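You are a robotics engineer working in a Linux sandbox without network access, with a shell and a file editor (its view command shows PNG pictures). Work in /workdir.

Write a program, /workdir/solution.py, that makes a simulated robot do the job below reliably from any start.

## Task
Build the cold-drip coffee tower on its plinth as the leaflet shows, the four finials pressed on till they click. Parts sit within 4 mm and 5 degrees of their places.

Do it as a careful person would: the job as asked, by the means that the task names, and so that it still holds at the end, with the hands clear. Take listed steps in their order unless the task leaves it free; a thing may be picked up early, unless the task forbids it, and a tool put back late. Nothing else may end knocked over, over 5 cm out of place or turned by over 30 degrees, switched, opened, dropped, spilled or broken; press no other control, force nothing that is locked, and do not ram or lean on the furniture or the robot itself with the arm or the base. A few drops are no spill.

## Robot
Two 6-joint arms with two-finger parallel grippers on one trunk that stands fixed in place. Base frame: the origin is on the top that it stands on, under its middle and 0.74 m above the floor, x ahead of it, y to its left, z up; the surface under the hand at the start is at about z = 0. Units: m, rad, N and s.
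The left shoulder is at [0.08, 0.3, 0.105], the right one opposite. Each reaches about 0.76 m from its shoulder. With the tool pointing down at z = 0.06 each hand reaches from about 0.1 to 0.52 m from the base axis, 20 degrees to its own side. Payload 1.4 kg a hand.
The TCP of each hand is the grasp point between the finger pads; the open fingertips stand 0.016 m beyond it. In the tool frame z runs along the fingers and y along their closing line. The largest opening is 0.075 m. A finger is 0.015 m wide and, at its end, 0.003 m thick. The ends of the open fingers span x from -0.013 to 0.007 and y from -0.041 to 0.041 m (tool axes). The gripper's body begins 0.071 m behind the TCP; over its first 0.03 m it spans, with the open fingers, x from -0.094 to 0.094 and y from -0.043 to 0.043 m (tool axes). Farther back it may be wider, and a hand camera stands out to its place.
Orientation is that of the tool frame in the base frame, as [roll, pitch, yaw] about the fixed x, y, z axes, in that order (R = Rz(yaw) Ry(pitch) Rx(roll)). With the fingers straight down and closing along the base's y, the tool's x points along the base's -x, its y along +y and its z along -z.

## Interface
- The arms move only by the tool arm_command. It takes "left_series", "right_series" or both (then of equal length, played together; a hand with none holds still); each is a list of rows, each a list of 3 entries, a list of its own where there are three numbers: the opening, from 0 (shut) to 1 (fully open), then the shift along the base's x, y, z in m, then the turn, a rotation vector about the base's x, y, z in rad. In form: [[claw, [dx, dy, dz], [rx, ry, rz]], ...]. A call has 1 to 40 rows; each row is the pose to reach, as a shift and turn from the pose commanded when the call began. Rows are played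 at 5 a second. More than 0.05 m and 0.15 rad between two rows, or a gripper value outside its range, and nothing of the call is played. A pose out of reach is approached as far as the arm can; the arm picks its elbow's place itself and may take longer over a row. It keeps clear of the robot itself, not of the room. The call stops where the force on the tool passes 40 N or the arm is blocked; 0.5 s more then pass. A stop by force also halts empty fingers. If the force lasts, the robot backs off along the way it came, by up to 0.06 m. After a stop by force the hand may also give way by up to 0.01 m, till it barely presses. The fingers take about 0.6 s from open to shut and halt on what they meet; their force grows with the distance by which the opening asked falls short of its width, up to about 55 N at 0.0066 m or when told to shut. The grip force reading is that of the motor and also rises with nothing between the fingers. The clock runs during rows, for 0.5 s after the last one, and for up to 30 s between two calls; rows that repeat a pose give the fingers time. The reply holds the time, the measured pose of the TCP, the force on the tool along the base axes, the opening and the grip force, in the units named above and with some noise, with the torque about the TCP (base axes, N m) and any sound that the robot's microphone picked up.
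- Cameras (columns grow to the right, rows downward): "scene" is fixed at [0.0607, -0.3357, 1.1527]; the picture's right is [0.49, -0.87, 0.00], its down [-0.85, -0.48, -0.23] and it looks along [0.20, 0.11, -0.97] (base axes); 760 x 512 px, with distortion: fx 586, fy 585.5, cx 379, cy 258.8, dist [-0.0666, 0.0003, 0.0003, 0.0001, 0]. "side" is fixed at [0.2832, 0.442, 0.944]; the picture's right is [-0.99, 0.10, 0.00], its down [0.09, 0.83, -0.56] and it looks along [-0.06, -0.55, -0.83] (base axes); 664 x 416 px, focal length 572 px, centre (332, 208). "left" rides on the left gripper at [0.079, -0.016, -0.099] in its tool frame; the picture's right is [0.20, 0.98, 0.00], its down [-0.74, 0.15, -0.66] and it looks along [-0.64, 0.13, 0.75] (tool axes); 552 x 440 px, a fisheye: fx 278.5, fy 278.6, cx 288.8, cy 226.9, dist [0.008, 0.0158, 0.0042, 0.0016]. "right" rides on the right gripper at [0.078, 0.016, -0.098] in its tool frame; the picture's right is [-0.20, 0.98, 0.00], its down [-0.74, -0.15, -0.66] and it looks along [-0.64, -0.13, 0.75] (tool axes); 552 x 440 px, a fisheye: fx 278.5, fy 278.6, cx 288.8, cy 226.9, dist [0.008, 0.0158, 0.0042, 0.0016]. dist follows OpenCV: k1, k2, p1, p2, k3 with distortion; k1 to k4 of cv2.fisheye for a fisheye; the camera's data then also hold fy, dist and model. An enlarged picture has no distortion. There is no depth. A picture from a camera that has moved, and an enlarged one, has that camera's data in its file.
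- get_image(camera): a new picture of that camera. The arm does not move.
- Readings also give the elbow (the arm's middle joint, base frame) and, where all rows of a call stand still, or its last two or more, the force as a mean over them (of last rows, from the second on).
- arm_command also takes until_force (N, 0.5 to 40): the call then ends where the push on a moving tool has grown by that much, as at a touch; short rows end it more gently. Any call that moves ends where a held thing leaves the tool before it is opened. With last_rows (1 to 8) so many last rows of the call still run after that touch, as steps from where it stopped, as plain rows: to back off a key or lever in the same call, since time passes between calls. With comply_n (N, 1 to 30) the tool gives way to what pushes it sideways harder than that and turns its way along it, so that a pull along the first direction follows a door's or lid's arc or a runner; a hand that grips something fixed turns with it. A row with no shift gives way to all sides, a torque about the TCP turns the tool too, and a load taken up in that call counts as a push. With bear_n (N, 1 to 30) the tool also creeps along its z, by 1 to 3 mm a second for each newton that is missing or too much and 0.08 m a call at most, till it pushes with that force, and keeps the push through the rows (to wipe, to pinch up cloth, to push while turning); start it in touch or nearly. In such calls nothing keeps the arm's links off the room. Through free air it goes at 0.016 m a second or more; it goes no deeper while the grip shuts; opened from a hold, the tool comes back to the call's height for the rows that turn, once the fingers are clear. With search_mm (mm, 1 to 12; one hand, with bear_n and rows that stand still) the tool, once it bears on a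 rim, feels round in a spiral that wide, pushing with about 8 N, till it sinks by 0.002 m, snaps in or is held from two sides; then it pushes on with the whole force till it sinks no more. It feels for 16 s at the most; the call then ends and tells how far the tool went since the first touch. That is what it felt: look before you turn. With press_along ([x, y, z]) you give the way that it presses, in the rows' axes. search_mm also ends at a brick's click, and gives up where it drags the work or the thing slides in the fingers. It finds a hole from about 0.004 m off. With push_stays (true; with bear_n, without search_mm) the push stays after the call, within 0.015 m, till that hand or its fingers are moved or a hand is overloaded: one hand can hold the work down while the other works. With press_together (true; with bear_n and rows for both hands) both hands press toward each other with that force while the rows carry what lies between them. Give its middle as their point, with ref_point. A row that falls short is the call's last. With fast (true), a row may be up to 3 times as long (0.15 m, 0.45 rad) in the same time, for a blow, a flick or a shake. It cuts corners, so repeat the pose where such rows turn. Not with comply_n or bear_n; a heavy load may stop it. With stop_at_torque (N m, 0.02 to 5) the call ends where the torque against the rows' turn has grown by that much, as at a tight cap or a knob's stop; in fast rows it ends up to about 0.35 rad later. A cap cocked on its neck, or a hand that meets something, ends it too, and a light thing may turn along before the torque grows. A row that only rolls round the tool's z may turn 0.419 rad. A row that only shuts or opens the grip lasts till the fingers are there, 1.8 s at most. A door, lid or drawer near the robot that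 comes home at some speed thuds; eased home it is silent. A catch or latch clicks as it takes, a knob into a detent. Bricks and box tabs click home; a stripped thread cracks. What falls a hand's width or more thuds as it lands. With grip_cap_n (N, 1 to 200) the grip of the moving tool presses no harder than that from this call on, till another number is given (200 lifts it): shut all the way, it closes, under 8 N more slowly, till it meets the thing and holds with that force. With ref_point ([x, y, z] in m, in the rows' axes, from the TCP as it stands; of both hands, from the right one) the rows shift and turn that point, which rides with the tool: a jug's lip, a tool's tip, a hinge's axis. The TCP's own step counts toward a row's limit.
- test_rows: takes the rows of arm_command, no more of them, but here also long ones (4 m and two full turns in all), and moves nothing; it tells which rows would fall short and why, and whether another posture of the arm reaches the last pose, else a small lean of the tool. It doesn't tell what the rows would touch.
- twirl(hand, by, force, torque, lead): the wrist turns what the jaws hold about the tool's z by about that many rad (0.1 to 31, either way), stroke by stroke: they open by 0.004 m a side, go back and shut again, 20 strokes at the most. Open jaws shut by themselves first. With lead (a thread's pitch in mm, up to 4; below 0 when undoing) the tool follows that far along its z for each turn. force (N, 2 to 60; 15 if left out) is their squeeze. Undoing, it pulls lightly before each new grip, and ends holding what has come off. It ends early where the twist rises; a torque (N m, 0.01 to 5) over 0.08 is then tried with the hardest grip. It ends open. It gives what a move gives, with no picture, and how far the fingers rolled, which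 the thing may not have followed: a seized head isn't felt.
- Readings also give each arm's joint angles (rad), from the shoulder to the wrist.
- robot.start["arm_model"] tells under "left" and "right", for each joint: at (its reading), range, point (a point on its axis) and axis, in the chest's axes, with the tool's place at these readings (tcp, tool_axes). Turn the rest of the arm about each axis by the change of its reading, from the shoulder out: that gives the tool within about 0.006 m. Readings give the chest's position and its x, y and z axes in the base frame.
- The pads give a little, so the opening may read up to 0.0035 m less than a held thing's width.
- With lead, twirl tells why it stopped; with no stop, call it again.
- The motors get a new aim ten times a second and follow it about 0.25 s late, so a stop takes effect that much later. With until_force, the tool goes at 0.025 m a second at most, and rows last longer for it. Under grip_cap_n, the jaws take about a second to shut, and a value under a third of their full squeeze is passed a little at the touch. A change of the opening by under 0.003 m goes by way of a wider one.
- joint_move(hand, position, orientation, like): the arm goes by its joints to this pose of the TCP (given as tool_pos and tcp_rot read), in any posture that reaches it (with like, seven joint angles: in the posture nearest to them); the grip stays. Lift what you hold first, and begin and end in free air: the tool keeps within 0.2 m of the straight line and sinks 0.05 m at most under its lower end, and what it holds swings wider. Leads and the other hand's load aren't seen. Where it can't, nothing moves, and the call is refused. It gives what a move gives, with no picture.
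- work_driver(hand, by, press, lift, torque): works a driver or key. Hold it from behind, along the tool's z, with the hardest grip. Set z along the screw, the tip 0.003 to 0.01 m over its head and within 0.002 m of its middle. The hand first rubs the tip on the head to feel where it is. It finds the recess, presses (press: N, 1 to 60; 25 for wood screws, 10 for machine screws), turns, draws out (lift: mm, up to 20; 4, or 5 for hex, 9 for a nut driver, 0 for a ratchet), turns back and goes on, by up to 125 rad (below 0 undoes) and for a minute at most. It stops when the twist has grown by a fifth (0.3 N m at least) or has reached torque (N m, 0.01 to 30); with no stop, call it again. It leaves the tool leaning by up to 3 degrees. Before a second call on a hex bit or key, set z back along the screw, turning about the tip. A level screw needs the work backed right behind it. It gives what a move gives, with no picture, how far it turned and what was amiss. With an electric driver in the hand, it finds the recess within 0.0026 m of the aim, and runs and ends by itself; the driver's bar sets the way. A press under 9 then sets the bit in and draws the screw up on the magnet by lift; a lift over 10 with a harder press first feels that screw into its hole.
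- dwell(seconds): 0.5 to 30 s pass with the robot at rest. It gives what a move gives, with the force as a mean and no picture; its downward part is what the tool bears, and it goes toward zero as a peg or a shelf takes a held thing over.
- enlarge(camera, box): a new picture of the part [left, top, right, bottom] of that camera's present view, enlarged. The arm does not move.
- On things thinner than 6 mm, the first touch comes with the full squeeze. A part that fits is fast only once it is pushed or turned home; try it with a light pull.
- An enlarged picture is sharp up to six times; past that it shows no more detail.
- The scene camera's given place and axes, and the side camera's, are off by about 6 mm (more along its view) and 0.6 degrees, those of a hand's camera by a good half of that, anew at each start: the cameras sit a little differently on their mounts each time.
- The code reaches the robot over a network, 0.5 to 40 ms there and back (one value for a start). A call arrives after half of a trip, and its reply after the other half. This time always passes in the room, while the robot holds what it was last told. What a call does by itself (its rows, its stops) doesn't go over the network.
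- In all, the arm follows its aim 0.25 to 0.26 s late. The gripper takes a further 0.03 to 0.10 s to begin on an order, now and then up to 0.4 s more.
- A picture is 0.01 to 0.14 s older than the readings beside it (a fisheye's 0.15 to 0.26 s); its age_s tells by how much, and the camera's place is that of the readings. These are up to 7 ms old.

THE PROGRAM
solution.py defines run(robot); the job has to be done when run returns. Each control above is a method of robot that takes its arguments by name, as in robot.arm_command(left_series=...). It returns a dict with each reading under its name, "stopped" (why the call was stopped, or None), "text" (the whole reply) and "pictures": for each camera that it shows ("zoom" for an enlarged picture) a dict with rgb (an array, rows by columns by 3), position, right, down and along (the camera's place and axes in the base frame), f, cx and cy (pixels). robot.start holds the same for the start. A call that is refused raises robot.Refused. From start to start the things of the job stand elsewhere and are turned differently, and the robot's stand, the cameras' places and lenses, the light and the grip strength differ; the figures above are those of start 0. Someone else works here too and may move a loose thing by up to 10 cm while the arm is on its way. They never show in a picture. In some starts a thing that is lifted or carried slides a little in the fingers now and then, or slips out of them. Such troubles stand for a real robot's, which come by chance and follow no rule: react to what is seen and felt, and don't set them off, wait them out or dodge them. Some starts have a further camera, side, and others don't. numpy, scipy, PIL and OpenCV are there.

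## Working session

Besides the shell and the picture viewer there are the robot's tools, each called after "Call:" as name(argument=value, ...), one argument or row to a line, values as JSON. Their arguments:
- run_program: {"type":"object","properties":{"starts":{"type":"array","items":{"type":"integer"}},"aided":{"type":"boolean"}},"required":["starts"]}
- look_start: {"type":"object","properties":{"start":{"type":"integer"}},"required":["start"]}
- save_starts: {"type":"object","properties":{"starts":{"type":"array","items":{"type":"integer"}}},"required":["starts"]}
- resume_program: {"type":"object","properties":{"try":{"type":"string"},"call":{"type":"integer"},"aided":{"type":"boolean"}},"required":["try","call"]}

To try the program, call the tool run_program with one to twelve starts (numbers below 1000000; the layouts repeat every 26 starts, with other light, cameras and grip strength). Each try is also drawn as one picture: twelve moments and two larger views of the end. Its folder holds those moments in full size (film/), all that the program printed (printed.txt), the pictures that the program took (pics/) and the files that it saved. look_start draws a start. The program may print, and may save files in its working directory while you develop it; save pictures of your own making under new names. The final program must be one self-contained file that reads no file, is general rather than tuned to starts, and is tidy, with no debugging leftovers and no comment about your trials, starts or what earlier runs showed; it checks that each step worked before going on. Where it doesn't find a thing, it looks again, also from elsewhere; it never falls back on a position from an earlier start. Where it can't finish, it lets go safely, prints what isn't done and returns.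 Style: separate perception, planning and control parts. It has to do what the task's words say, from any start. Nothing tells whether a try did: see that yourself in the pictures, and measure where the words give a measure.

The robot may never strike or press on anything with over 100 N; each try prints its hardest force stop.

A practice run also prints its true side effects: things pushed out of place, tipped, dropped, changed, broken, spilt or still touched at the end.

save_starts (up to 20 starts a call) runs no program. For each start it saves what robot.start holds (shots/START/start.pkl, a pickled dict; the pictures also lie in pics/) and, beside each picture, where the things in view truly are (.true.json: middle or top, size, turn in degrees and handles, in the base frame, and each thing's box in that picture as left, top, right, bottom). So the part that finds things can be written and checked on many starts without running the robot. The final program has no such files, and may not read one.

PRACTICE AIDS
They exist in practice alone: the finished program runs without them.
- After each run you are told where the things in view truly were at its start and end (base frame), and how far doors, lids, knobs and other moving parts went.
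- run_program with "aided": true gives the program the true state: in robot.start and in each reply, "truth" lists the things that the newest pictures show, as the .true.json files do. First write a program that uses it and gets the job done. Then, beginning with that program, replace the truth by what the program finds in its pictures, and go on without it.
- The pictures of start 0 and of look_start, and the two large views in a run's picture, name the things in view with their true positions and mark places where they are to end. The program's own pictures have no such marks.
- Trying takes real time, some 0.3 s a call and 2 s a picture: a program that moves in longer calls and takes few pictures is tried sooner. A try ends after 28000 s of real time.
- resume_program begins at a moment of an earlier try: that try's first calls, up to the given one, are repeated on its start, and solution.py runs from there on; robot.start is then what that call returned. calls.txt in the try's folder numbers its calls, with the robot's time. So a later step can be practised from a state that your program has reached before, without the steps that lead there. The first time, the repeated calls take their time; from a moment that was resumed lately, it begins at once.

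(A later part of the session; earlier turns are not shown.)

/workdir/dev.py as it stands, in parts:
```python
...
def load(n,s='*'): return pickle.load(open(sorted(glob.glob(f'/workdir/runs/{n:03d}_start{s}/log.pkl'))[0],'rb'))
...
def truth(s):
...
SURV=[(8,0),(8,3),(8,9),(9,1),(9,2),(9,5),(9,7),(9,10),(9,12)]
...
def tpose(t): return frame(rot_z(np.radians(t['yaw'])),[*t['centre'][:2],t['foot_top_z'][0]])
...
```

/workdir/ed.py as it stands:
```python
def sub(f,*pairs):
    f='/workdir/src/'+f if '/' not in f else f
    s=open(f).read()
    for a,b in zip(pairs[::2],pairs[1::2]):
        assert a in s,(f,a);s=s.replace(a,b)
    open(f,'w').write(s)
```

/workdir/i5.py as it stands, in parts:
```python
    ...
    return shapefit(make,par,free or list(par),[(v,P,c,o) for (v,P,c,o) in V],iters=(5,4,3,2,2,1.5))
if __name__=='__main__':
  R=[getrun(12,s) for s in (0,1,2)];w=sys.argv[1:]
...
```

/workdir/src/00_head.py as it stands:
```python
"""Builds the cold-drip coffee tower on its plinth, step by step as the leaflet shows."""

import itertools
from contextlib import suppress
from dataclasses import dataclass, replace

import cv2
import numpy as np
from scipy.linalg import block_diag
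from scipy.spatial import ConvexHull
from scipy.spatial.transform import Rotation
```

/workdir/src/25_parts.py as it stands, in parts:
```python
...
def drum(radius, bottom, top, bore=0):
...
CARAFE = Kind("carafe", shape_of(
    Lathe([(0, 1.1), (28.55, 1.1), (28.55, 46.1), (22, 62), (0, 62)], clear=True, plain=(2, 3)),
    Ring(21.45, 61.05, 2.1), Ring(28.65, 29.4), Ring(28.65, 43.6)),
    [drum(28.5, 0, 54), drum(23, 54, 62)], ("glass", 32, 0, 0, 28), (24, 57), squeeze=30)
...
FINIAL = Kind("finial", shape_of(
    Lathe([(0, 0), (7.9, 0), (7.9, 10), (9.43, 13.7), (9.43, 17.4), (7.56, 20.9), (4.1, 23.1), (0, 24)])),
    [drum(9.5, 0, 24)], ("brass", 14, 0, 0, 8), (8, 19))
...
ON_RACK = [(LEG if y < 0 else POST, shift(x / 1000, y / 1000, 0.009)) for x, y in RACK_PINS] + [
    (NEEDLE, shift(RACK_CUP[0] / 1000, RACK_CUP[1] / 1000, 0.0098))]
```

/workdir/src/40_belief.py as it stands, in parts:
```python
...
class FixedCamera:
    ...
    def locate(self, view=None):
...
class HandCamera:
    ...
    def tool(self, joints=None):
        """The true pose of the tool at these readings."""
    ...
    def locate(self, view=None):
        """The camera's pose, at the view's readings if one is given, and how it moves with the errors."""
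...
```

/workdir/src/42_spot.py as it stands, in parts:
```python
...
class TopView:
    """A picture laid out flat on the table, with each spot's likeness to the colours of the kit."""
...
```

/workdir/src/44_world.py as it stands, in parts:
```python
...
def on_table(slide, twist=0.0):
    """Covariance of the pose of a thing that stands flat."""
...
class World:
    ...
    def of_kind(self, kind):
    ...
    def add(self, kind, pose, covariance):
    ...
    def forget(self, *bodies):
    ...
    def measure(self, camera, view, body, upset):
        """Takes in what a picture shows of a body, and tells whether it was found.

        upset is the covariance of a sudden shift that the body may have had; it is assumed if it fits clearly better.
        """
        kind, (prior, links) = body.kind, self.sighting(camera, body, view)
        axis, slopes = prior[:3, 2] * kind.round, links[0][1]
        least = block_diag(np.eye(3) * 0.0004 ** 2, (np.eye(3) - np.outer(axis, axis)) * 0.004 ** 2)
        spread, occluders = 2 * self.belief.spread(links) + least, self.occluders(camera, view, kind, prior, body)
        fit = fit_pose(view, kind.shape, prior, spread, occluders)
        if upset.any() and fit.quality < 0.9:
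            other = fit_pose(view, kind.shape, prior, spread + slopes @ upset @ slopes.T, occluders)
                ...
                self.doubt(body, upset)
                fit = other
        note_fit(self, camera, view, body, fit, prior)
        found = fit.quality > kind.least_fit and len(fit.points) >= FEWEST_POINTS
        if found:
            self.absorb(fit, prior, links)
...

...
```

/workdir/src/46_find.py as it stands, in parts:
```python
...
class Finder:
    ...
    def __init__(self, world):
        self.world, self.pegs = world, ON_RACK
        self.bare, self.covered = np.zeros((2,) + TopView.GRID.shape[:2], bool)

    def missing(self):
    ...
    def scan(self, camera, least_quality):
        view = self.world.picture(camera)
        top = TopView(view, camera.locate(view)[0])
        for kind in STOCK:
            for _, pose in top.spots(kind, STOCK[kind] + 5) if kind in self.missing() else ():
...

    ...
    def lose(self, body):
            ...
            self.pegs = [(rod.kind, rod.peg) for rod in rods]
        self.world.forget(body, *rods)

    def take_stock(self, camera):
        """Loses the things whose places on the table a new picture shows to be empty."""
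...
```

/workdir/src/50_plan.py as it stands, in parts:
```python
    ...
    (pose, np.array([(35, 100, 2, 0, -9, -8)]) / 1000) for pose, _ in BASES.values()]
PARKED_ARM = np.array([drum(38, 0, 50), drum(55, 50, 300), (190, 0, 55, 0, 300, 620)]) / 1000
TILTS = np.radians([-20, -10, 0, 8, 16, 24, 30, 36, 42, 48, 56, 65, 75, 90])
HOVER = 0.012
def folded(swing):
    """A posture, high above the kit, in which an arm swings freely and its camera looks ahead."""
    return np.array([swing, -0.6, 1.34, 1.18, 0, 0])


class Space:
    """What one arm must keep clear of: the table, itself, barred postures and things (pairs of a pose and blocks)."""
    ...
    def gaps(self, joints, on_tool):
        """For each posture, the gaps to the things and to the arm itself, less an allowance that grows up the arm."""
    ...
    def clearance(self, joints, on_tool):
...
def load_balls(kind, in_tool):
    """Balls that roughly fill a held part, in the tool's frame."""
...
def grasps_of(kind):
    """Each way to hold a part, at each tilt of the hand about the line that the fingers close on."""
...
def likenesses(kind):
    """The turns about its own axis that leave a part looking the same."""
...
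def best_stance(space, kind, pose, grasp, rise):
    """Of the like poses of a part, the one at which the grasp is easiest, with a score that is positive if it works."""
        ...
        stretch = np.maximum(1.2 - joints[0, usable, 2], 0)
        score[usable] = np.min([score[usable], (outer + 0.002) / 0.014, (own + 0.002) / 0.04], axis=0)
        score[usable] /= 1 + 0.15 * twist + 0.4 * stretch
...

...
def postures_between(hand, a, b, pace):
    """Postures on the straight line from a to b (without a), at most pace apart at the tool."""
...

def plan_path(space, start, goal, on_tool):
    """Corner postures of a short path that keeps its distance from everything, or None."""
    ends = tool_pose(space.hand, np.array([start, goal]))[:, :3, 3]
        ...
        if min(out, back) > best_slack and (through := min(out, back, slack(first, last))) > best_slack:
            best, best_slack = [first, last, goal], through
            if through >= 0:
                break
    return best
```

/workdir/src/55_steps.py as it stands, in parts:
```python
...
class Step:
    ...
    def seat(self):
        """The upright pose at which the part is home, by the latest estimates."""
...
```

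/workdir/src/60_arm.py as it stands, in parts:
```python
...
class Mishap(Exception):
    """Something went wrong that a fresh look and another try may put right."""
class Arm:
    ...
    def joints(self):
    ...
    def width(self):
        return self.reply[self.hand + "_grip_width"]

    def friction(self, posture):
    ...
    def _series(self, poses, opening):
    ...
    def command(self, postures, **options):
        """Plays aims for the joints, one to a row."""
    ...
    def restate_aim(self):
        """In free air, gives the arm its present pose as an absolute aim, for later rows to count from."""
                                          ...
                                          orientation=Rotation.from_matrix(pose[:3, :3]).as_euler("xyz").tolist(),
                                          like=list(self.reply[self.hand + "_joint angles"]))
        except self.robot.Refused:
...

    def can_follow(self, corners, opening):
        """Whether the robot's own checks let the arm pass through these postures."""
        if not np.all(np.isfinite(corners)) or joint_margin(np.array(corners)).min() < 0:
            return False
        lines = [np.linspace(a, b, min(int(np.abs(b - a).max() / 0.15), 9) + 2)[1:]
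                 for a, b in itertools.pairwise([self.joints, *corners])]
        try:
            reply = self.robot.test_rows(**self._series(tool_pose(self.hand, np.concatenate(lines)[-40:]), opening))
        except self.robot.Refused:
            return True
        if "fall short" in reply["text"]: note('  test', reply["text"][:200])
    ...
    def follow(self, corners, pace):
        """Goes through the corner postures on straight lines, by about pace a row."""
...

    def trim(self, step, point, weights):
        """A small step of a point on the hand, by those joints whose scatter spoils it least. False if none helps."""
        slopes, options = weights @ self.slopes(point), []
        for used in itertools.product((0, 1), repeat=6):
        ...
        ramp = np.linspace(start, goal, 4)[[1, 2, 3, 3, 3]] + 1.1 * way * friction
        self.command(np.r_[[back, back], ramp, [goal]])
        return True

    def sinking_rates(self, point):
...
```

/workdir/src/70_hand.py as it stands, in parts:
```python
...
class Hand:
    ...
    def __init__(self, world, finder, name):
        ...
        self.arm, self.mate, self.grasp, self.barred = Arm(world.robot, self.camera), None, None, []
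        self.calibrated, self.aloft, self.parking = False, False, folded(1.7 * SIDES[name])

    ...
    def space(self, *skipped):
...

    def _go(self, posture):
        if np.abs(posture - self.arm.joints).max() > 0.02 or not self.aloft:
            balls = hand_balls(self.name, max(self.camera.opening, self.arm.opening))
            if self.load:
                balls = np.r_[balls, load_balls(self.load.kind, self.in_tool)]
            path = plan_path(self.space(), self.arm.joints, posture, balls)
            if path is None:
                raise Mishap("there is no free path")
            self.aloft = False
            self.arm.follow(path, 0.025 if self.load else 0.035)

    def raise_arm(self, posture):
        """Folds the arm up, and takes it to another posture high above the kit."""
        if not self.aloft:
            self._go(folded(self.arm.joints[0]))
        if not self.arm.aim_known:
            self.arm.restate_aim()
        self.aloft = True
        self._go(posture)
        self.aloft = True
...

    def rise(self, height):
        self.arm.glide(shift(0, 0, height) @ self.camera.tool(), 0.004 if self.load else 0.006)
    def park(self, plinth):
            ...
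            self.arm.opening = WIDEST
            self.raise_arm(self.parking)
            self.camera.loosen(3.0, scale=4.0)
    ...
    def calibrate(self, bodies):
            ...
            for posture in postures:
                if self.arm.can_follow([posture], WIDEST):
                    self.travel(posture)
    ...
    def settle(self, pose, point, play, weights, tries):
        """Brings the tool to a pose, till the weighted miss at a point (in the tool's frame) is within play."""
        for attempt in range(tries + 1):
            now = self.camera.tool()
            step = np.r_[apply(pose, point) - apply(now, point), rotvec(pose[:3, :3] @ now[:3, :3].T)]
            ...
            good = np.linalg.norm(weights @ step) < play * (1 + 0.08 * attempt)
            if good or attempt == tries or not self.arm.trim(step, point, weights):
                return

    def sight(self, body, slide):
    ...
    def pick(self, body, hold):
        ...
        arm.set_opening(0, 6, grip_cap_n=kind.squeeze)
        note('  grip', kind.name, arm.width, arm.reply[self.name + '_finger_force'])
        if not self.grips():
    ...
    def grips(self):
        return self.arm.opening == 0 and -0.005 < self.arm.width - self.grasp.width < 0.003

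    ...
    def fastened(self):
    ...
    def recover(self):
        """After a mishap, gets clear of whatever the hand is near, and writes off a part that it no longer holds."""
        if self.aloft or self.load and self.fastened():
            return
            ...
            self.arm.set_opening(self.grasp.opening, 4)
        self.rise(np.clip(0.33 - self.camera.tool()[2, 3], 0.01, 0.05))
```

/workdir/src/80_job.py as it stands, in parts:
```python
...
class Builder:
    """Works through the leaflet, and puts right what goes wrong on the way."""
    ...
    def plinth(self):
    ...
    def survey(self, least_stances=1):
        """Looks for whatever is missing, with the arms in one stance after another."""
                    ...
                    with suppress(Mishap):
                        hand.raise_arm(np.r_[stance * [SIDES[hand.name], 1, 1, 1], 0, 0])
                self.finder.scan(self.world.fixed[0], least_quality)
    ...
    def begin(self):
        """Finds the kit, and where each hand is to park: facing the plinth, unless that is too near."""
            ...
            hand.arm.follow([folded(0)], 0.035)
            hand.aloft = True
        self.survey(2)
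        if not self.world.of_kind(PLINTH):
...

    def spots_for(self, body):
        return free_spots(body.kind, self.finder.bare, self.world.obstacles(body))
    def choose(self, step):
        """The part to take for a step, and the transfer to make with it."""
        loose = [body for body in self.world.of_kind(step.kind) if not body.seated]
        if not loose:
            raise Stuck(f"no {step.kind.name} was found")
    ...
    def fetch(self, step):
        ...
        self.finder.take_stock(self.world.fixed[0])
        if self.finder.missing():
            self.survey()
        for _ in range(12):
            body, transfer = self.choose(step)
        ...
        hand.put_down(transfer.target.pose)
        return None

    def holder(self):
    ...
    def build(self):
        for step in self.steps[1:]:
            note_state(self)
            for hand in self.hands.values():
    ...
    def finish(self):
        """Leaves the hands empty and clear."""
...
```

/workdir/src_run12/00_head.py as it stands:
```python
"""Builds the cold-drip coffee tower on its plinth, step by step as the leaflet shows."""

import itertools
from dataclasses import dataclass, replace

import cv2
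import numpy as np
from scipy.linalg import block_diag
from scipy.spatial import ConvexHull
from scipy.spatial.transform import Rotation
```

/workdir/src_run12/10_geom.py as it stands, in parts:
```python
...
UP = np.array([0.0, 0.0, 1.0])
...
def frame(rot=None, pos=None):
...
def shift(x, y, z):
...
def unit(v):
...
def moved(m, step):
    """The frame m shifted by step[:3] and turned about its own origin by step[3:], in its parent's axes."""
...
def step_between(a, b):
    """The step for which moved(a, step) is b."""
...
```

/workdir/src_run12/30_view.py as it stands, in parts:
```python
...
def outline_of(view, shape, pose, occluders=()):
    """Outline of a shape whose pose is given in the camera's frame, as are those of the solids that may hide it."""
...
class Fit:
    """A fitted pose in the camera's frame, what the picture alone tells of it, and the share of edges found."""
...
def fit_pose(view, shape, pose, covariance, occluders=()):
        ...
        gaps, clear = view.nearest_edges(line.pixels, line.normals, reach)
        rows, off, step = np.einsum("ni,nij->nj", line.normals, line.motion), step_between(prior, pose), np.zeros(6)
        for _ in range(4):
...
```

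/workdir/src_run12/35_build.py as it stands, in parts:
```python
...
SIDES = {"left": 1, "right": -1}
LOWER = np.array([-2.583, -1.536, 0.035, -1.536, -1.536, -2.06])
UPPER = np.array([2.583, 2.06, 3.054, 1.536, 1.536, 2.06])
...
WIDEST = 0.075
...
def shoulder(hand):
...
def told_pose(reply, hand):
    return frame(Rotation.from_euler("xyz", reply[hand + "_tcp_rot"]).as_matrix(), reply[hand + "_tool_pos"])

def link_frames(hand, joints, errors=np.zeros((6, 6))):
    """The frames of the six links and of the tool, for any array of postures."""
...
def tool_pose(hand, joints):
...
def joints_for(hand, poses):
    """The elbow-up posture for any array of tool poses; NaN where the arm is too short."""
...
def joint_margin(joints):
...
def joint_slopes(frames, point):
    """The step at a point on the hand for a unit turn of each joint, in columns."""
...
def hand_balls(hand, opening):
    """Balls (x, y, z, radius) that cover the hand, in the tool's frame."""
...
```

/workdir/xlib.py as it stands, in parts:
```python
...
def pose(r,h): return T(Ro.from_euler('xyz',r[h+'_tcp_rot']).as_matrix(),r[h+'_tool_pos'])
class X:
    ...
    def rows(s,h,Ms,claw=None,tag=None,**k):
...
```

```bash
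cd /workdir; cat > smoke.py <<'E'
from dev import *
import dev,traceback,copy
G=dev.__dict__
class Fake(FakeSurvey):
    class Refused(Exception): pass
    def __init__(s,r,n):
        super().__init__(r,n);s.aim={h:told_pose(s.start,h) for h in SIDES};s.q={h:joints_for(h,s.aim[h]) for h in SIDES};s.w={h:.075 for h in SIDES};s.t=0;s.calls=0;s.pics=0;s.log=[];s.truth=None;s.worst=(1,'')
    def reply(s):
        r={'stopped':None,'text':''}
        for h in SIDES:
            T=tool_pose(h,s.q[h]);r.update({h+'_tool_pos':T[:3,3],h+'_tcp_rot':Rotation.from_matrix(T[:3,:3]).as_euler('xyz'),h+'_grip_width':s.w[h],h+'_finger_force':0,h+'_force':0,h+'_joint angles':s.q[h]})
        return r
    def arm_command(s,grip_cap_n=None,**k):
        (key,rows),=k.items();h=key.split('_')[0];base=s.aim[h];H=s.b.hands[h];s.calls+=1;s.t+=len(rows)*.2+.5;s.log.append(0)
        for o,d,r in rows:
            P=moved(base,np.r_[d,r]);st=step_between(s.aim[h],P)
            if np.linalg.norm(st[:3])>.05 or np.linalg.norm(st[3:])>.15: raise s.Refused('row too long %s'%st)
            s.aim[h]=P;a=joints_for(h,P);f=H.arm.friction(a);s.q[h]=np.clip(s.q[h],a-f,a+f)
            s.w[h]=o*.075 if o>0 else H.grasp.width-.001
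        r=s.reply()
        if H.load and H.load.kind is FINIAL and H.camera.tool()[2,3]>.19 and (tool_pose(h,s.q[h])@H.in_tool)[2,3]<.203+.003: r['heard']='snap'
        return r
    def joint_move(s,hand,position,orientation,like):
        s.aim[hand]=frame(Rotation.from_euler('xyz',orientation).as_matrix(),position);return s.reply()
    def test_rows(s,**k):
        assert len(list(k.values())[0])<=40
        return {'text':'every row is in reach'}
def fake_fit(view,shape,pose,cov,occ=()):
    l=outline_of(view,shape,pose,occ);rows=np.einsum('ni,nij->nj',l.normals,l.motion)*3
    return Fit(pose,rows.T@rows,np.zeros(6),.95,l.points)
def go(r,n,hook=None):
    t=time.time();R=Fake(r,n);G['_REC'][:]=[R];G['_NOTES'].clear();G['note_fit']=G['note_state']=lambda *a:None
    b=R.b=Builder(R);G['fit_pose']=real_fit
    try:
        b.begin();print(n,'missing',[k.name for k in b.finder.missing()],'plinth',b.plinth.pose[:2,3].round(2),'%.0fs'%(time.time()-t))
        G['fit_pose']=fake_fit
        def zoom(c,*a):
            R.pics+=1;v=copy.copy(c.lens)
            if c.name in SIDES: v.told_pose=tool_pose(c.name,c.joints)@c.told_mount
            return v
        b.world.zoom=zoom;b.finder.take_stock=lambda c:None
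        if hook: hook(b,R)
        b.build()
    except Exception: print(traceback.format_exc()[-900:])
    b.finish()
    N=G['_NOTES'];print(' done',sum(s.body is not None for s in b.steps),'calls',R.calls,'pics',R.pics,'sim %.0f'%R.t,'cpu %.0f'%(time.time()-t),'noview',sum('second view False' in x for x in N))
    print('  ',' '.join('%s%s:%s/%s%s'%(x.split()[-6+1+0][:0],x.split('STEP ')[1].split()[-5 if 'True' in x else 0][0],x.split()[-4],x.split()[-3],'' if 'True' in x else '!') for x in N if 'STEP' in x))
    for x in N:
        if 'MISHAP' in x: print('  ',x[:150])
    return b,R
real_fit=fit_pose
if __name__=='__main__':
    for r,n in SURV:
        if str(n) in sys.argv[1:]: go(r,n)
E
(timeout 560 python3 smoke.py 0 2 > v/s1.txt 2>&1 &) ; timeout 560 python3 smoke.py 1 12; sleep 5; cat v/s1.txt
```

```text
1 missing ['water flask', 'drip filter'] plinth [ 0.26 -0.01] 25s
Traceback (most recent call last):
  File "/workdir/smoke.py", line 43, in go
    b.build()
    ~~~~~~~^^
  File "/workdir/v/_all.py", line 2067, in build
    self.mount(step)
    ~~~~~~~~~~^^^^^^
  File "/workdir/v/_all.py", line 2005, in mount
    hand = self.holder() or self.fetch(step)
                            ~~~~~~~~~~^^^^^^
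  File "/workdir/v/_all.py", line 1995, in fetch
    hand.pick(body, transfer.source)
    ~~~~~~~~~^^^^^^^^^^^^^^^^^^^^^^^
  File "/workdir/v/_all.py", line 1756, in pick
    self.check_load([0.0005, 0.002, 0.0003], [0.02, 0.008, 0.03])
    ~~~~~~~~~~~~~~~^^^^^^^^^^^^^^^^^^^^^^^^^^^^^^^^^^^^^^^^^^^^^^
  File "/workdir/v/_all.py", line 1773, in check_load
    for slide in (0.003, 0.008) * self.grips():
                 ~~~~~~~~~~~~~~~^~~~~~~~~~~~~~
TypeError: can't multiply sequence by non-int of type 'numpy.bool'

0 missing ['drip filter'] plinth [ 0.26 -0.21] 14s
Traceback (most recent call last):
  File "/workdir/smoke.py", line 43, in go
    b.build()
    ~~~~~~~^^
  File "/workdir/v/_all.py", line 2067, in build
    self.mount(step)
    ~~~~~~~~~~^^^^^^
  File "/workdir/v/_all.py", line 2005, in mount
    hand = self.holder() or self.fetch(step)
                            ~~~~~~~~~~^^^^^^
  File "/workdir/v/_all.py", line 1995, in fetch
    hand.pick(body, transfer.source)
    ~~~~~~~~~^^^^^^^^^^^^^^^^^^^^^^^
  File "/workdir/v/_all.py", line 1756, in pick
    self.check_load([0.0005, 0.002, 0.0003], [0.02, 0.008, 0.03])
    ~~~~~~~~~~~~~~~^^^^^^^^^^^^^^^^^^^^^^^^^^^^^^^^^^^^^^^^^^^^^^
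  File "/workdir/v/_all.py", line 1773, in check_load
    for slide in (0.003, 0.008) * self.grips():
                 ~~~~~~~~~~~~~~~^~~~~~~~~~~~~~
TypeError: can't multiply sequence by non-int of type 'numpy.bool'

Traceback (most recent call last):
  File "/workdir/smoke.py", line 54, in <module>
    if str(n) in sys.argv[1:]: go(r,n)
                               ~~^^^^^
  File "/workdir/smoke.py", line 45, in go
    b.finish()
    ~~~~~~~~^^
  File "/workdir/v/_all.py", line 2077, in finish
    self.recover(regrasp=True)
    ~~~~~~~~~~~~^^^^^^^^^^^^^^
  File "/workdir/v/_all.py", line 2057, in recover
    self.set_aside(hand)
    ~~~~~~~~~~~~~~^^^^^^
  File "/workdir/v/_all.py", line 2049, in set_aside
    hand.put_down(max(holds, key=lambda hold: hold.score).pose)
    ~~~~~~~~~~~~~^^^^^^^^^^^^^^^^^^^^^^^^^^^^^^^^^^^^^^^^^^^^^^
  File "/workdir/v/_all.py", line 1880, in put_down
    body, likeness = self.load, self.carry_above(spot, 2 * HOVER)
                                ~~~~~~~~~~~~~~~~^^^^^^^^^^^^^^^^^
  File "/workdir/v/_all.py", line 1786, in carry_above
    self.check_load([0.0002] * 3, [0.002, 0.005, 0.002])
    ~~~~~~~~~~~~~~~^^^^^^^^^^^^^^^^^^^^^^^^^^^^^^^^^^^^^
  File "/workdir/v/_all.py", line 1773, in check_load
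    for slide in (0.003, 0.008) * self.grips():
                 ~~~~~~~~~~~~~~~^~~~~~~~~~~~~~
TypeError: can't multiply sequence by non-int of type 'numpy.bool'Traceback (most recent call last):
  File "/workdir/smoke.py", line 54, in <module>
    if str(n) in sys.argv[1:]: go(r,n)
                               ~~^^^^^
  File "/workdir/smoke.py", line 45, in go
    b.finish()
    ~~~~~~~~^^
  File "/workdir/v/_all.py", line 2077, in finish
    self.recover(regrasp=True)
    ~~~~~~~~~~~~^^^^^^^^^^^^^^
  File "/workdir/v/_all.py", line 2057, in recover
    self.set_aside(hand)
    ~~~~~~~~~~~~~~^^^^^^
  File "/workdir/v/_all.py", line 2049, in set_aside
    hand.put_down(max(holds, key=lambda hold: hold.score).pose)
    ~~~~~~~~~~~~~^^^^^^^^^^^^^^^^^^^^^^^^^^^^^^^^^^^^^^^^^^^^^^
  File "/workdir/v/_all.py", line 1880, in put_down
    body, likeness = self.load, self.carry_above(spot, 2 * HOVER)
                                ~~~~~~~~~~~~~~~~^^^^^^^^^^^^^^^^^
  File "/workdir/v/_all.py", line 1786, in carry_above
    self.check_load([0.0002] * 3, [0.002, 0.005, 0.002])
    ~~~~~~~~~~~~~~~^^^^^^^^^^^^^^^^^^^^^^^^^^^^^^^^^^^^^
  File "/workdir/v/_all.py", line 1773, in check_load
    for slide in (0.003, 0.008) * self.grips():
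                 ~~~~~~~~~~~~~~~^~~~~~~~~~~~~~
TypeError: can't multiply sequence by non-int of type 'numpy.bool'
```

```bash
cd /workdir; python3 - <<'E'
import ed
ed.sub('70_hand.py','return self.arm.opening == 0 and -0.005 < self.arm.width - self.grasp.width < 0.003','return bool(self.arm.opening == 0 and -0.005 < self.arm.width - self.grasp.width < 0.003)')
ed.sub('46_find.py','self.world, self.pegs = world, ON_RACK','self.world, self.pegs, self.stale = world, ON_RACK, True',
'''        self.world.forget(body, *rods)
''','''        self.world.forget(body, *rods)
        self.stale = True
''','''        top = TopView(view, camera.locate(view)[0])
''','''        top, self.stale = TopView(view, camera.locate(view)[0]), False
''')
ed.sub('80_job.py','''        if self.finder.missing():
            self.survey()
''','''        if self.finder.stale or not self.loose(step.kind):
            self.survey()
''','''        loose = [body for body in self.world.of_kind(step.kind) if not body.seated]
''','''        loose = self.loose(step.kind)
''','''    def spots_for(''','''    def loose(self, kind):
        return [body for body in self.world.of_kind(kind) if not body.seated]

    def spots_for(''')
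ed.sub('/workdir/smoke.py',"        G['fit_pose']=fake_fit\n","""        G['fit_pose']=fake_fit
        for t_ in truth(n):
            k=KN.get(t_['name'])
            if k in b.finder.missing() and all(np.linalg.norm(x.pose[:2,3]-t_['centre'][:2])>.02 for x in b.world.of_kind(k)): b.world.add(k,tpose(t_),on_table(.002))
""")
E
(timeout 570 python3 smoke.py 0 2 > v/s1.txt 2>&1 &) ; timeout 570 python3 smoke.py 1 12 2>&1 | tail -40; sleep 5; tail -40 v/s1.txt
```

```text
  File "/workdir/smoke.py", line 46, in go
    b.build()
    ~~~~~~~^^
  File "/workdir/v/_all.py", line 2071, in build
    self.mount(step)
    ~~~~~~~~~~^^^^^^
  File "/workdir/v/_all.py", line 2009, in mount
    hand = self.holder() or self.fetch(step)
                            ~~~~~~~~~~^^^^^^
  File "/workdir/v/_all.py", line 1989, in fetch
    body, transfer = self.choose(step)
                     ~~~~~~~~~~~^^^^^^
  File "/workdir/v/_all.py", line 1981, in choose
    raise Stuck(f"there is no way to take a {step.kind.name} to its seat")
dev.Stuck: there is no way to take a water flask to its seat

 done 18 calls 580 pics 387 sim 1211 cpu 79 noview 51
   r:1.13/8 l:1.07/16 l:0.77/48 l:1.07/24 l:0.99/16 l:0.88/16 r:1.07/24 r:0.36/24 l:1.04/30 l:0.74/65 r:0.91/36 l:1.04/30 l:0.92/36 l:0.24/30 r:0.72/30 r:0.67/30 r:0.69/30 l:0.3/42
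   308 MISHAP the brass post does not go in
   429 MISHAP the brass post does not go in
12 missing ['carafe', 'lid'] plinth [ 0.27 -0.41] 28s
Traceback (most recent call last):
  File "/workdir/smoke.py", line 46, in go
    b.build()
    ~~~~~~~^^
  File "/workdir/v/_all.py", line 2071, in build
    self.mount(step)
    ~~~~~~~~~~^^^^^^
  File "/workdir/v/_all.py", line 2009, in mount
    hand = self.holder() or self.fetch(step)
                            ~~~~~~~~~~^^^^^^
  File "/workdir/v/_all.py", line 1989, in fetch
    body, transfer = self.choose(step)
                     ~~~~~~~~~~~^^^^^^
  File "/workdir/v/_all.py", line 1981, in choose
    raise Stuck(f"there is no way to take a {step.kind.name} to its seat")
dev.Stuck: there is no way to take a carafe to its seat

 done 1 calls 20 pics 0 sim 89 cpu 28 noview 0
   
```

```bash
cd /workdir; cat v/s1.txt | tail -12 | cut -c1-250; cat > s2.py <<'E'
from smoke import *
b,R=go(9,12)
w=b.world;print([(x.kind.name,x.pose[:2,3].round(3)) for x in w.bodies if x.peg is None]);print([(p[:2,3].round(2),bl[0,2].round(3)) for p,bl in w.clutter])
body=w.of_kind(CARAFE)[0];st=b.steps[1]
for h in b.hands.values():
    opt=list(itertools.product([h.space(body)],grasps_of(CARAFE)))
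    print(h.name,h.parking[0].round(2),[round(best_stance(s,CARAFE,body.pose,g,.024)[0],2) for s,g in opt],[round(best_stance(s,CARAFE,st.seat(),g,.023)[0],2) for s,g in opt])
E
timeout 500 python3 s2.py 2>&1 | tail -5 | sed 's/np.float64//g' | cut -c1-600
```

```text
   
[('plinth', array([ 0.269, -0.415])), ('leaflet', array([ 0.524, -0.43 ])), ('rack', array([ 0.337, -0.113])), ('shelf', array([ 0.579, -0.129])), ('shelf', array([ 0.149, -0.111])), ('coffee cylinder', array([ 0.45 , -0.513])), ('water flask', array([ 0.306, -0.558])), ('drip filter', array([ 0.369, -0.72 ])), ('finial', array([ 0.302, -0.917])), ('finial', array([ 0.374, -0.641])), ('finial', array([ 0.265, -0.646])), ('finial', array([ 0.1  , -0.493])), ('carafe', array([ 0.154, -0.322])), ('lid', array([ 0.13 , -0.739]))]
[(array([0.68, 0.49]), (0.065)), (array([0.62, 0.54]), (0.056)), (array([0.48, 0.27]), (0.053)), (array([0.35, 0.08]), (0.05)), (array([ 0.19, -0.27]), (0.049)), (array([ 0.17, -0.44]), (0.049)), (array([0.72, 0.39]), (0.045)), (array([ 0.18, -0.38]), (0.037)), (array([0.57, 0.49]), (0.034)), (array([0.69, 0.28]), (0.032)), (array([ 0.03, -0.66]), (0.031)), (array([ 0.14, -0.82]), (0.031)), (array([ 0.17, -0.33]), (0.028)), (array([ 0.1 , -0.81]), (0.026)), (array([ 0.19, -0.5 ]), (0.025)), (array([ 0.14, -0.23]), (0.024)), (array([-0.1 ,  0.05]), (0.021)), (array([ 0.01, -0.76]), (0.02)), (ar
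left -1.29 [(-5.0), (-5.0), (-5.0), (-5.0), (-5.0), (-5.0), (-5.0), (-5.0), (-0.26), (-2.41), (-2.89), (-2.89), (-2.57), (-0.06)] [(-5.0), (-5.0), (-5.0), (-5.0), (-5.0), (-5.0), (-5.0), (-5.0), (-5.0), (-5.0), (-5.0), (-5.0), (-1.43), (-3.1)]
right -1.7 [(-0.0), (-0.03), (-0.28), (-0.62), (-0.09), (-0.12), (-0.07), (-0.1), (-0.18), (-1.0), (-2.25), (-3.52), (-4.43), (-14.24)] [(0.83), (0.89), (0.93), (0.94), (0.87), (0.3), (0.19), (0.39), (0.41), (0.37), (0.04), (-0.21), (-0.32), (-2.48)]
```

```bash
cd /workdir; pkill -f smoke.py; python3 - <<'E'
import ed
ed.sub('/workdir/smoke.py',"        G['fit_pose']=fake_fit\n","        G['fit_pose']=fake_fit;b.world.clutter=[]\n",
"        if 'MISHAP' in x: print('  ',x[:150])\n","        if 'MISHAP' in x: print('  ',x[:150])\n    open(f'/workdir/v/smoke{n}.txt','w').write('\\n'.join(N));sys.stdout.flush()\n","[-900:]","[-300:]")
E
(timeout 570 python3 smoke.py 0 2 > v/s1.txt 2>&1 &) ; timeout 570 python3 smoke.py 1 12 2>&1 | tail -40; sleep 15; tail -40 v/s1.txt
```

```text
1 missing ['water flask', 'drip filter'] plinth [ 0.26 -0.01] 25s
 done 21 calls 1143 pics 642 sim 2289 cpu 110 noview 126
   r:1.19/8 l:1.07/16 l:0.77/48 l:1.07/24 l:0.99/16 l:0.88/16 r:1.07/24 r:0.37/24 l:1.04/30 l:0.74/65 l:0.74/65 l:0.74/65 r:0.91/36 l:1.04/30 l:0.92/36 l:0.24/30 r:0.72/30 r:0.68/30 r:0.71/30 r:0.3/30 r:0.84/36 l:0.93/48 r:0.62/42
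   308 MISHAP the brass post does not go in
   429 MISHAP the brass post does not go in
   563 MISHAP the brass post does not go in
   684 MISHAP the brass post does not go in
   817 MISHAP the brass post does not go in
   938 MISHAP the brass post does not go in
12 missing ['carafe', 'lid'] plinth [ 0.27 -0.41] 28s
/workdir/v/_all.py", line 1989, in fetch
    body, transfer = self.choose(step)
                     ~~~~~~~~~~~^^^^^^
  File "/workdir/v/_all.py", line 1981, in choose
    raise Stuck(f"there is no way to take a {step.kind.name} to its seat")
dev.Stuck: there is no way to take a carafe to its seat

 done 1 calls 20 pics 0 sim 89 cpu 28 noview 0
   
0 missing ['drip filter'] plinth [ 0.26 -0.21] 13s
Traceback (most recent call last):
  File "/workdir/smoke.py", line 46, in go
    b.build()
    ~~~~~~~^^
  File "/workdir/v/_all.py", line 2076, in build
    raise Stuck(f"the {step.kind.name} could not be seated")
dev.Stuck: the lid could not be seated

 done 20 calls 355 pics 359 sim 772 cpu 65 noview 0
   r:1.09/8 r:1.06/16 r:0.88/30 r:1.05/24 r:0.95/30 r:0.68/8 r:0.26/8 r:0.36/24 r:1.04/30 r:0.96/36 r:1.0/30 r:0.93/42 r:0.48/42 r:0.72/30 r:0.69/36 r:0.72/30 r:0.7/30 l:0.87/56 l:0.85/65
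   342 MISHAP there is no free path
   344 MISHAP there is no free path
   346 MISHAP there is no free path
   348 MISHAP there is no free path
   350 MISHAP there is no free path
   352 MISHAP there is no free path
   353 MISHAP there is no free path
   354 MISHAP there is no free path
```

```bash
cd /workdir; tail -12 v/s1.txt | cut -c1-260 | tail -6; grep -B14 -m1 "MISHAP" v/smoke1.txt | cut -c1-130;  grep -B5 -m1 "MISHAP" v/smoke0.txt | cut -c1-130; cat > s2.py <<'E'
from smoke import *
b,R=go(9,12)
w=b.world
body=w.of_kind(CARAFE)[0];h=b.hands['right'];sp=h.space(body)
print([t['centre'] for t in truth(12) if t['name']=='carafe'])
for g in list(grasps_of(CARAFE))[:8]:
    J=joints_for('right',body.pose@likenesses(CARAFE)@g.pose);ok=joint_margin(J)>0.03
    o,own=sp.gaps(J[ok],hand_balls('right',g.opening));k=np.argsort(-np.minimum(o,own))[:3]
    print(ok.sum(),[(J[ok][i].round(1).tolist(),int(o[i]*1000),int(own[i]*1000)) for i in k])
E
timeout 500 python3 s2.py 2>&1 | tail -9 | sed 's/np.float64//g' | cut -c1-300
```

```text
   229 MISHAP the shelf sits in the fingers so that it cannot be put there
   231 MISHAP the shelf sits in the fingers so that it cannot be put there
   233 MISHAP the shelf sits in the fingers so that it cannot be put there
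   235 MISHAP the shelf sits in the fingers so that it cannot be put there
   237 MISHAP the shelf sits in the fingers so that it cannot be put there
   239 MISHAP the shelf sits in the fingers so that it cannot be put there
295   second view False
296    settle 5.1 [-1.5  3.5 -6.7 11.7  4.8 -1.3]
297    settle 3.0 [-1.1  2.2 -3.5  0.5  0.8 -1.3]
298    settle 3.0 [-0.7  2.3 -3.3  2.2 -2.3 -3.1]
299    settle 2.9 [-0.7  2.3 -3.3  2.1 -2.4 -3.1]
300    settle 2.9 [-0.7  2.3 -3.3  2.1 -2.4 -3.1]
301    settle 2.9 [-0.7  2.3 -3.3  2.1 -2.4 -3.1]
302    settle 2.9 [-0.7  2.3 -3.3  2.1 -2.4 -3.1]
303    settle 2.9 [-0.7  2.3 -3.3  2.1 -2.4 -3.1]
304    settle 2.9 [-0.7  2.3 -3.3  2.1 -2.4 -3.1]
305   entered -6.6 [ -0.8   2.8   6.6 -22.5 -10.9  -3.1]
306   down [-1.5  3.4 -3.7 19.2  7.4 -1.3] 0
307   second view False
307   home? 3.7 False
308 MISHAP the brass post does not go in
337   entered -6.8 [ -0.8   1.4   6.8 -16.9  -6.7   0. ]
338   down [-0.7  1.3 -1.1  9.1  3.5  0. ] 0
339   second view True
339   home? 1.1 False
342   placed [True, True] [ 0.7 -1.3  1.1] 0.6
342 MISHAP there is no free path
[[0.154, -0.322, 0.031]]
32 [([-0.6, -0.1, 2.4, 1.2, -0.1, 0.4], 9, 11), ([-0.7, -0.2, 2.5, 1.2, -0.2, 0.4], 11, 4), ([-0.6, -0.1, 2.4, 1.2, -0.1, 0.3], 9, 1)]
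32 [([-0.6, -0.3, 2.5, 1.1, -0.1, 0.4], 24, 4), ([-0.5, -0.3, 2.5, 1.1, -0.1, 0.4], 25, 0), ([-0.6, -0.4, 2.5, 1.2, -0.1, 0.6], 23, -5)]
28 [([-0.4, -0.5, 2.5, 1.1, 0.0, 0.4], 31, -1), ([-0.5, -0.5, 2.6, 1.1, 0.0, 0.6], 28, -5), ([0.1, -0.6, 2.6, 1.1, -0.0, -0.7], 28, -12)]
26 [([-0.3, -0.7, 2.6, 1.1, 0.1, 0.5], 32, -9), ([-0.1, -0.7, 2.6, 1.1, -0.1, -0.6], 32, -13), ([-0.4, -0.7, 2.6, 1.1, 0.1, 0.7], 31, -13)]
22 [([-0.2, -0.9, 2.6, 1.1, 0.1, 0.5], 32, -14), ([-0.2, -0.8, 2.6, 1.1, 0.2, 0.6], 32, -18), ([-0.3, -0.8, 2.6, 1.1, -0.2, -0.8], 32, -21)]
20 [([-0.0, -1.0, 2.7, 1.1, 0.2, 0.6], 32, -23), ([-0.5, -1.0, 2.7, 1.2, -0.3, -0.8], 32, -26), ([0.0, -1.0, 2.7, 1.2, 0.3, 0.8], 32, -26)]
17 [([0.2, -1.1, 2.7, 1.2, 0.4, 0.8], 32, -28), ([0.0, -1.2, 2.7, 1.2, 0.3, 0.5], 32, -30), ([0.3, -0.8, 2.6, 1.3, 0.5, 1.5], 31, -30)]
14 [([0.5, -1.1, 2.7, 1.3, 0.6, 1.1], 32, -29), ([0.5, -0.8, 2.7, 1.4, 0.6, 1.8], 31, -31), ([-1.0, -0.8, 2.7, 1.4, -0.6, -1.8], 32, -31)]
```

```bash
cd /workdir; python3 - <<'E'
import ed
ed.sub('50_plan.py','(190, 0, 55, 0, 300, 620)','(130, 0, 55, 0, 270, 580)','drum(55, 50, 300)','drum(55, 50, 270)','[swing, -0.6, 1.34, 1.18, 0, 0]','[swing, -0.7, 1.6, 1.47, 0, 0]',
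'np.radians([-20,','np.radians([-30, -20,','(own + 0.002) / 0.04]','(own + 0.02) / 0.058]',
'def plan_path(space, start, goal, on_tool):\n    """Corner postures of a short path that keeps its distance from everything, or None."""',
'def plan_path(space, start, goal, on_tool, allowed):\n    """Corner postures of a short path that keeps its distance from everything and is allowed, or None."""',
'''            best, best_slack = [first, last, goal], through
            if through >= 0:
                break
''','''            if allowed([first, last, goal]):
                best, best_slack = [first, last, goal], through
        if best_slack >= 0:
            break
''')
ed.sub('70_hand.py','path = plan_path(self.space(), self.arm.joints, posture, balls)','path = plan_path(self.space(), self.arm.joints, posture, balls, self.arm.can_follow)',
'self.arm.can_follow([posture], WIDEST)','self.arm.can_follow([posture])',
'''        for attempt in range(tries + 1):
            now''','''        bias = np.zeros(6)
        for attempt in range(tries + 1):
            now''',
'''            if good or attempt == tries or not self.arm.trim(step, point, weights):
                return
''','''            if good or attempt == tries or (bias := self.arm.trim(step, point, weights, bias)) is None:
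                return
''')
ed.sub('60_arm.py','def can_follow(self, corners, opening):','def can_follow(self, corners, opening=None):',
'''        try:
            reply = self.robot.test_rows(**self._series(tool_pose(self.hand, np.concatenate(lines)[-40:]), opening))
''','''        poses = tool_pose(self.hand, np.concatenate(lines)[-40:])
        try:
            reply = self.robot.test_rows(**self._series(poses, self.opening if opening is None else opening))
''',
'''    def trim(self, step, point, weights):
        """A small step of a point on the hand, by those joints whose scatter spoils it least. False if none helps."""
''','''    def trim(self, step, point, weights, bias):
        """A small step of a point on the hand, by those joints whose scatter spoils it least.

        bias is added to the joints' aims. Returns the bias for a further step, or None if no joint can help.
        """
''','''            return False
        lift''','''            return None
        lift''','''        self.command(np.r_[[back, back], ramp, [goal]])
        return True
''','''        self.command(np.r_[[back, back], ramp, [goal]] + bias)
        short = goal - self.joints
        return np.clip(bias + short - np.clip(short, -0.004, 0.004), -0.02, 0.02)
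''')
ed.sub('80_job.py','> 0.32:','> 0.28:')
ed.sub('/workdir/smoke.py','a=joints_for(h,P);f=','a=joints_for(h,P);F=link_frames(h,a);a=a-H.arm.weight*joint_slopes(F,F[6,:3,3])[2]/H.arm.STIFFNESS;f=',"s.log.append(0)","s.log.append(0);s.b.calls=s.calls")
E
(timeout 570 python3 smoke.py 0 2 > v/s1.txt 2>&1 &) ; timeout 570 python3 smoke.py 1 12 2>&1 | tail -40|uniq -f1; sleep 15; tail -40 v/s1.txt|uniq -f1
```

```text
1 missing ['water flask', 'drip filter'] plinth [ 0.26 -0.01] 25s
 done 21 calls 364 pics 379 sim 803 cpu 70 noview 0
   r:1.19/8 l:1.07/16 l:0.95/24 l:1.07/24 l:0.99/16 l:0.88/16 r:1.07/24 r:0.37/24 l:1.04/30 l:0.9/36 l:1.04/30 l:0.92/36 l:0.43/30 r:0.72/30 r:0.68/30 r:0.71/30 r:0.31/30 l:0.89/48 l:0.93/48 r:0.62/42
12 missing ['carafe', 'lid'] plinth [ 0.27 -0.41] 23s
 done 21 calls 345 pics 360 sim 767 cpu 75 noview 0
   r:0.39/20 r:1.12/16 r:1.04/8 r:1.13/8 r:0.95/8 r:0.92/16 r:1.08/24 r:0.37/30 r:1.03/30 r:0.98/30 r:1.03/30 r:0.99/36 r:0.46/36 r:0.71/30 r:0.69/30 r:0.7/30 r:0.38/48 r:0.79/42 r:0.89/56 r:0.63/42
0 missing ['drip filter'] plinth [ 0.26 -0.21] 13s
 done 21 calls 349 pics 369 sim 778 cpu 59 noview 0
   r:1.09/8 r:1.06/16 r:0.88/30 r:1.05/24 r:0.95/30 r:0.77/24 r:0.47/16 r:0.36/24 r:1.04/30 r:0.96/36 r:1.0/30 r:0.93/42 r:0.51/42 r:0.72/30 r:0.69/36 r:0.72/30 r:0.7/30 l:0.87/56 l:0.85/65 r:0.58/48
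2 missing ['coffee cylinder', 'water flask', 'finial'] plinth [ 0.27 -0.31] 43s
Traceback (most recent call last):
  File "/workdir/smoke.py", line 46, in go
    b.build()
  File "/workdir/v/_all.py", line 2083, in build
    raise Stuck(f"the {step.kind.name} could not be seated")
dev.Stuck: the shelf could not be seated

 done 13 calls 239 pics 232 sim 533 cpu 84 noview 0
   r:1.11/8 r:1.05/16 r:0.85/16 r:1.04/16 r:0.94/30 r:0.64/8 r:1.06/24 r:0.37/24 r:1.02/30 r:0.98/36 r:1.03/30 r:0.96/36 s:[/0.285!
   218 MISHAP there is no free path
   220 MISHAP the shelf sits in the fingers so that it cannot be put there
```

```bash
cd /workdir; grep -A6 "STEP shelf" v/smoke2.txt | tail -7 | cut -c1-150; cat > s2.py <<'E'
from smoke import *
pp=plan_path
def spy(space,start,goal,on_tool,allowed):
    r=pp(space,start,goal,on_tool,allowed)
    if r is None:
        pickle.dump((space.hand,space.things,start,goal,on_tool),open('v/fail.pkl','wb'));raise SystemExit
    return r
G['plan_path']=spy
go(9,2)
E
timeout 500 python3 s2.py 2>&1 | tail -3; cat > s3.py <<'E'
from dev import *
hand,things,start,goal,on_tool=pickle.load(open('v/fail.pkl','rb'));sp=Space(hand,things[:-1])
print(hand,start.round(2),goal.round(2),tool_pose(hand,np.array([start,goal]))[:,:3,3].round(3),np.array(sp.gaps(np.array([start,goal]),on_tool)).round(3))
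for q in (start,goal):
    P=tool_pose(hand,q)
    for rise in (.03,.06,.1,.15,.21):
        j=joints_for(hand,shift(0,0,rise)@P);print(rise,j.round(2),np.array(sp.gaps(j[None],on_tool)).round(3).ravel())
print([(p[:2,3].round(2).tolist(),round(b[:,5].max(),2)) for p,b in things])
E
python3 s3.py | sed 's/np.float64//g'
```

```text
211 STEP shelf right 0.19 20 0.058 [ 0.285 -0.5  ]
216    settle 1.0 [-0.   0.  -2.   0.1  0.1 -0. ]
217   grip shelf 0.057 0
218 MISHAP there is no free path
220 MISHAP the shelf sits in the fingers so that it cannot be put there
222 MISHAP the shelf sits in the fingers so that it cannot be put there
224 MISHAP the shelf sits in the fingers so that it cannot be put there
2 missing ['coffee cylinder', 'water flask', 'finial'] plinth [ 0.27 -0.31] 41s
right [ 2.24 -0.22  2.46  1.13  0.27 -0.87] [-0.55  0.57  1.52  1.35  0.18 -0.52] [[ 0.049 -0.162  0.045]
 [ 0.288 -0.5    0.045]] [[0.021 0.021]
 [0.02  0.097]]
0.03 [ 2.24 -0.27  2.37  1.27  0.27 -0.87] [0.034 0.02 ]
0.06 [ 2.24 -0.3   2.27  1.4   0.27 -0.87] [0.05  0.028]
0.1 [ 2.24 -0.31  2.12  1.56  0.27 -0.87] [0.065 0.04 ]
0.15 [ 2.24 -0.29  1.9   1.75  0.27 -0.87] [0.065 0.052]
0.21 [ 2.24 -0.22  1.6   1.98  0.27 -0.87] [0.065 0.057]
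0.03 [-0.55  0.54  1.44  1.46  0.18 -0.52] [0.046 0.087]
0.06 [-0.55  0.53  1.35  1.57  0.18 -0.52] [0.049 0.076]
0.1 [-0.55  0.53  1.18  1.73  0.18 -0.52] [0.055 0.058]
0.15 [-0.55  0.59  0.89  1.96  0.18 -0.52] [0.045 0.034]
0.21 [-0.55   nan   nan   nan  0.18 -0.52] [nan nan]
[([0.27, -0.31], (0.03)), ([0.53, -0.31], (0.3)), ([0.4, -0.03], (0.02)), ([0.25, -0.26], (0.1)), ([0.29, -0.26], (0.1)), ([0.25, -0.36], (0.1)), ([0.29, -0.36], (0.1)), ([0.25, -0.26], (0.1)), ([0.29, -0.26], (0.1)), ([0.25, -0.36], (0.1)), ([0.29, -0.36], (0.1)), ([0.44, -0.13], (0.09)), ([0.27, -0.31], (0.01)), ([0.27, -0.31], (0.06)), ([0.27, -0.31], (0.06)), ([0.36, -0.81], (0.02)), ([0.37, -0.26], (0.02)), ([0.24, -0.16], (0.02)), ([0.22, -0.73], (0.02)), ([0.27, -0.31], (0.07)), ([0.14, -0.45], (0.07)), ([0.06, 0.3], (0.58)), ([0.0, 0.0], (0.9))]
```

```bash
cd /workdir; python3 - <<'E'
import ed
s=open('src/50_plan.py').read()
a=s.index('def plan_path')
s=s[:a]+'''def way_stations(hand, joints):
    """Postures higher up than a given one, from just above it to the folded arm."""
    pose = tool_pose(hand, joints)
    inward = unit((shoulder(hand) - pose[:3, 3]) * [1, 1, 0])
    lifts = np.array([frame(pos=rise * (UP + back * inward))
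                      for rise in (0.03, 0.06, 0.1, 0.15, 0.21, 0.28) for back in (-0.4, 0, 0.4, 1.0)])
    above = joints_for(hand, lifts @ pose)
    above = above[np.all(np.isfinite(above), axis=1) & (np.abs(above[:, 0] - joints[0]) < 0.5)]
    high = [folded(joints[0]) + [0, lean, bend, 0, *wrist]
            for lean, bend in ((0, 0), (0.25, -0.5), (0, 0.35)) for wrist in (joints[4:], (0, 0))]
    return np.clip(np.r_[above, high], LOWER + 0.06, UPPER - 0.06)


def plan_path(space, start, goal, on_tool, allowed):
    """Corner postures of a short path that keeps high and clear of everything and is allowed, or None."""
    ends = tool_pose(space.hand, np.array([start, goal]))[:, :3, 3]
    end_gaps = space.clearance(np.array([start, goal]), on_tool)

    def penalty(postures):
        points = tool_pose(space.hand, postures)[:, None, :3, 3]
        wanted = np.minimum(end_gaps, 0.008) - 0.003 + 0.12 * np.linalg.norm(points - ends, axis=2)
        lack = np.minimum(wanted.min(axis=1), 0.025) - space.clearance(postures, on_tool)
        heights = ends[:, 2] + 0.6 * np.linalg.norm((points - ends)[..., :2], axis=2)
        low = np.minimum(heights.min(axis=1), 0.15) - points[:, 0, 2]
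        return np.where(lack < 0.008, 60 * np.maximum(lack, 0) + 3 * np.maximum(low, 0), np.inf)

    stations = np.r_[way_stations(space.hand, start), way_stations(space.hand, goal)]
    nodes = np.r_[[start, goal], stations[np.isfinite(penalty(stations))]]
    points = tool_pose(space.hand, nodes)[:, :3, 3]
    costs = 0.05 + np.linalg.norm(points - points[:, None], axis=2) + 0.12 * np.abs(nodes - nodes[:, None]).max(axis=2)
    checked = set()
    for _ in range(800):
        before, route = dijkstra(costs, indices=0, return_predecessors=True)[1], [1]
        while route[0] > 0:
            route.insert(0, before[route[0]])
        if route[0] < 0:
            return None
        legs = list(itertools.pairwise(route))
        if checked.issuperset(legs):
            if allowed(nodes[route[1:]]):
                return nodes[route[1:]]
            for leg in legs:
                costs[leg] += 0.3
        for a, b in set(legs) - checked:
            costs[a, b] += penalty(postures_between(space.hand, nodes[a], nodes[b], 0.012)).max()
            checked.add((a, b))
    return None
'''
open('src/50_plan.py','w').write(s)
ed.sub('00_head.py','from scipy.spatial import C','from scipy.sparse.csgraph import dijkstra\nfrom scipy.spatial import C')
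s=open('src/70_hand.py').read()
a=s.index('    def _go(');b=s.index('    def rise(')
s=s[:a]+'''    def _go(self, posture):
        balls = hand_balls(self.name, max(self.camera.opening, self.arm.opening))
        if self.load:
            balls = np.r_[balls, load_balls(self.load.kind, self.in_tool)]
        path = plan_path(self.space(), self.arm.joints, posture, balls, self.arm.can_follow)
        if path is None:
            raise Mishap("there is no free path")
        self.arm.follow(path, 0.025 if self.load else 0.035)

    def travel(self, posture):
        if not np.all(np.isfinite(posture)):
            raise Mishap("a pose is out of reach")
        if not self.arm.aim_known:
            self._go(folded(self.arm.joints[0]))
            self.arm.restate_aim()
        if np.abs(posture - self.arm.joints).max() > 0.02:
            self._go(posture)

'''+s[b:]
open('src/70_hand.py','w').write(s)
ed.sub('70_hand.py','self.calibrated, self.aloft, self.parking = False, False, folded','self.calibrated, self.parking = False, folded',
'self.raise_arm(self.parking)','self.travel(self.parking)','if self.aloft or self.load and self.fastened():','if self.load and self.fastened():',
'''        self.rise(np.clip(0.33 - self.camera.tool()[2, 3], 0.01, 0.05))
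''','''        if self.space().clearance(self.arm.joints[None], hand_balls(self.name, self.arm.opening))[0] < 0.02 or self.load:
            self.rise(0.04)
''')
ed.sub('80_job.py','hand.raise_arm(','hand.travel(','''            hand.aloft = True
''','''            hand.arm.restate_aim()
''')
E
cat > s3.py <<'E'
from dev import *
hand,things,start,goal,on_tool=pickle.load(open('v/fail.pkl','rb'));sp=Space(hand,things[:-1])
t=time.time();print(plan_path(sp,start,goal,on_tool,lambda c:True),time.time()-t)
E
python3 s3.py
```

```text
[[ 2.2427 -0.7     1.95    1.47    0.2724 -0.875 ]
 [-0.5494 -0.7     1.6     1.47    0.      0.    ]
 [-0.5494  0.5712  1.5228  1.3486  0.1795 -0.5221]] 6.761242628097534
```

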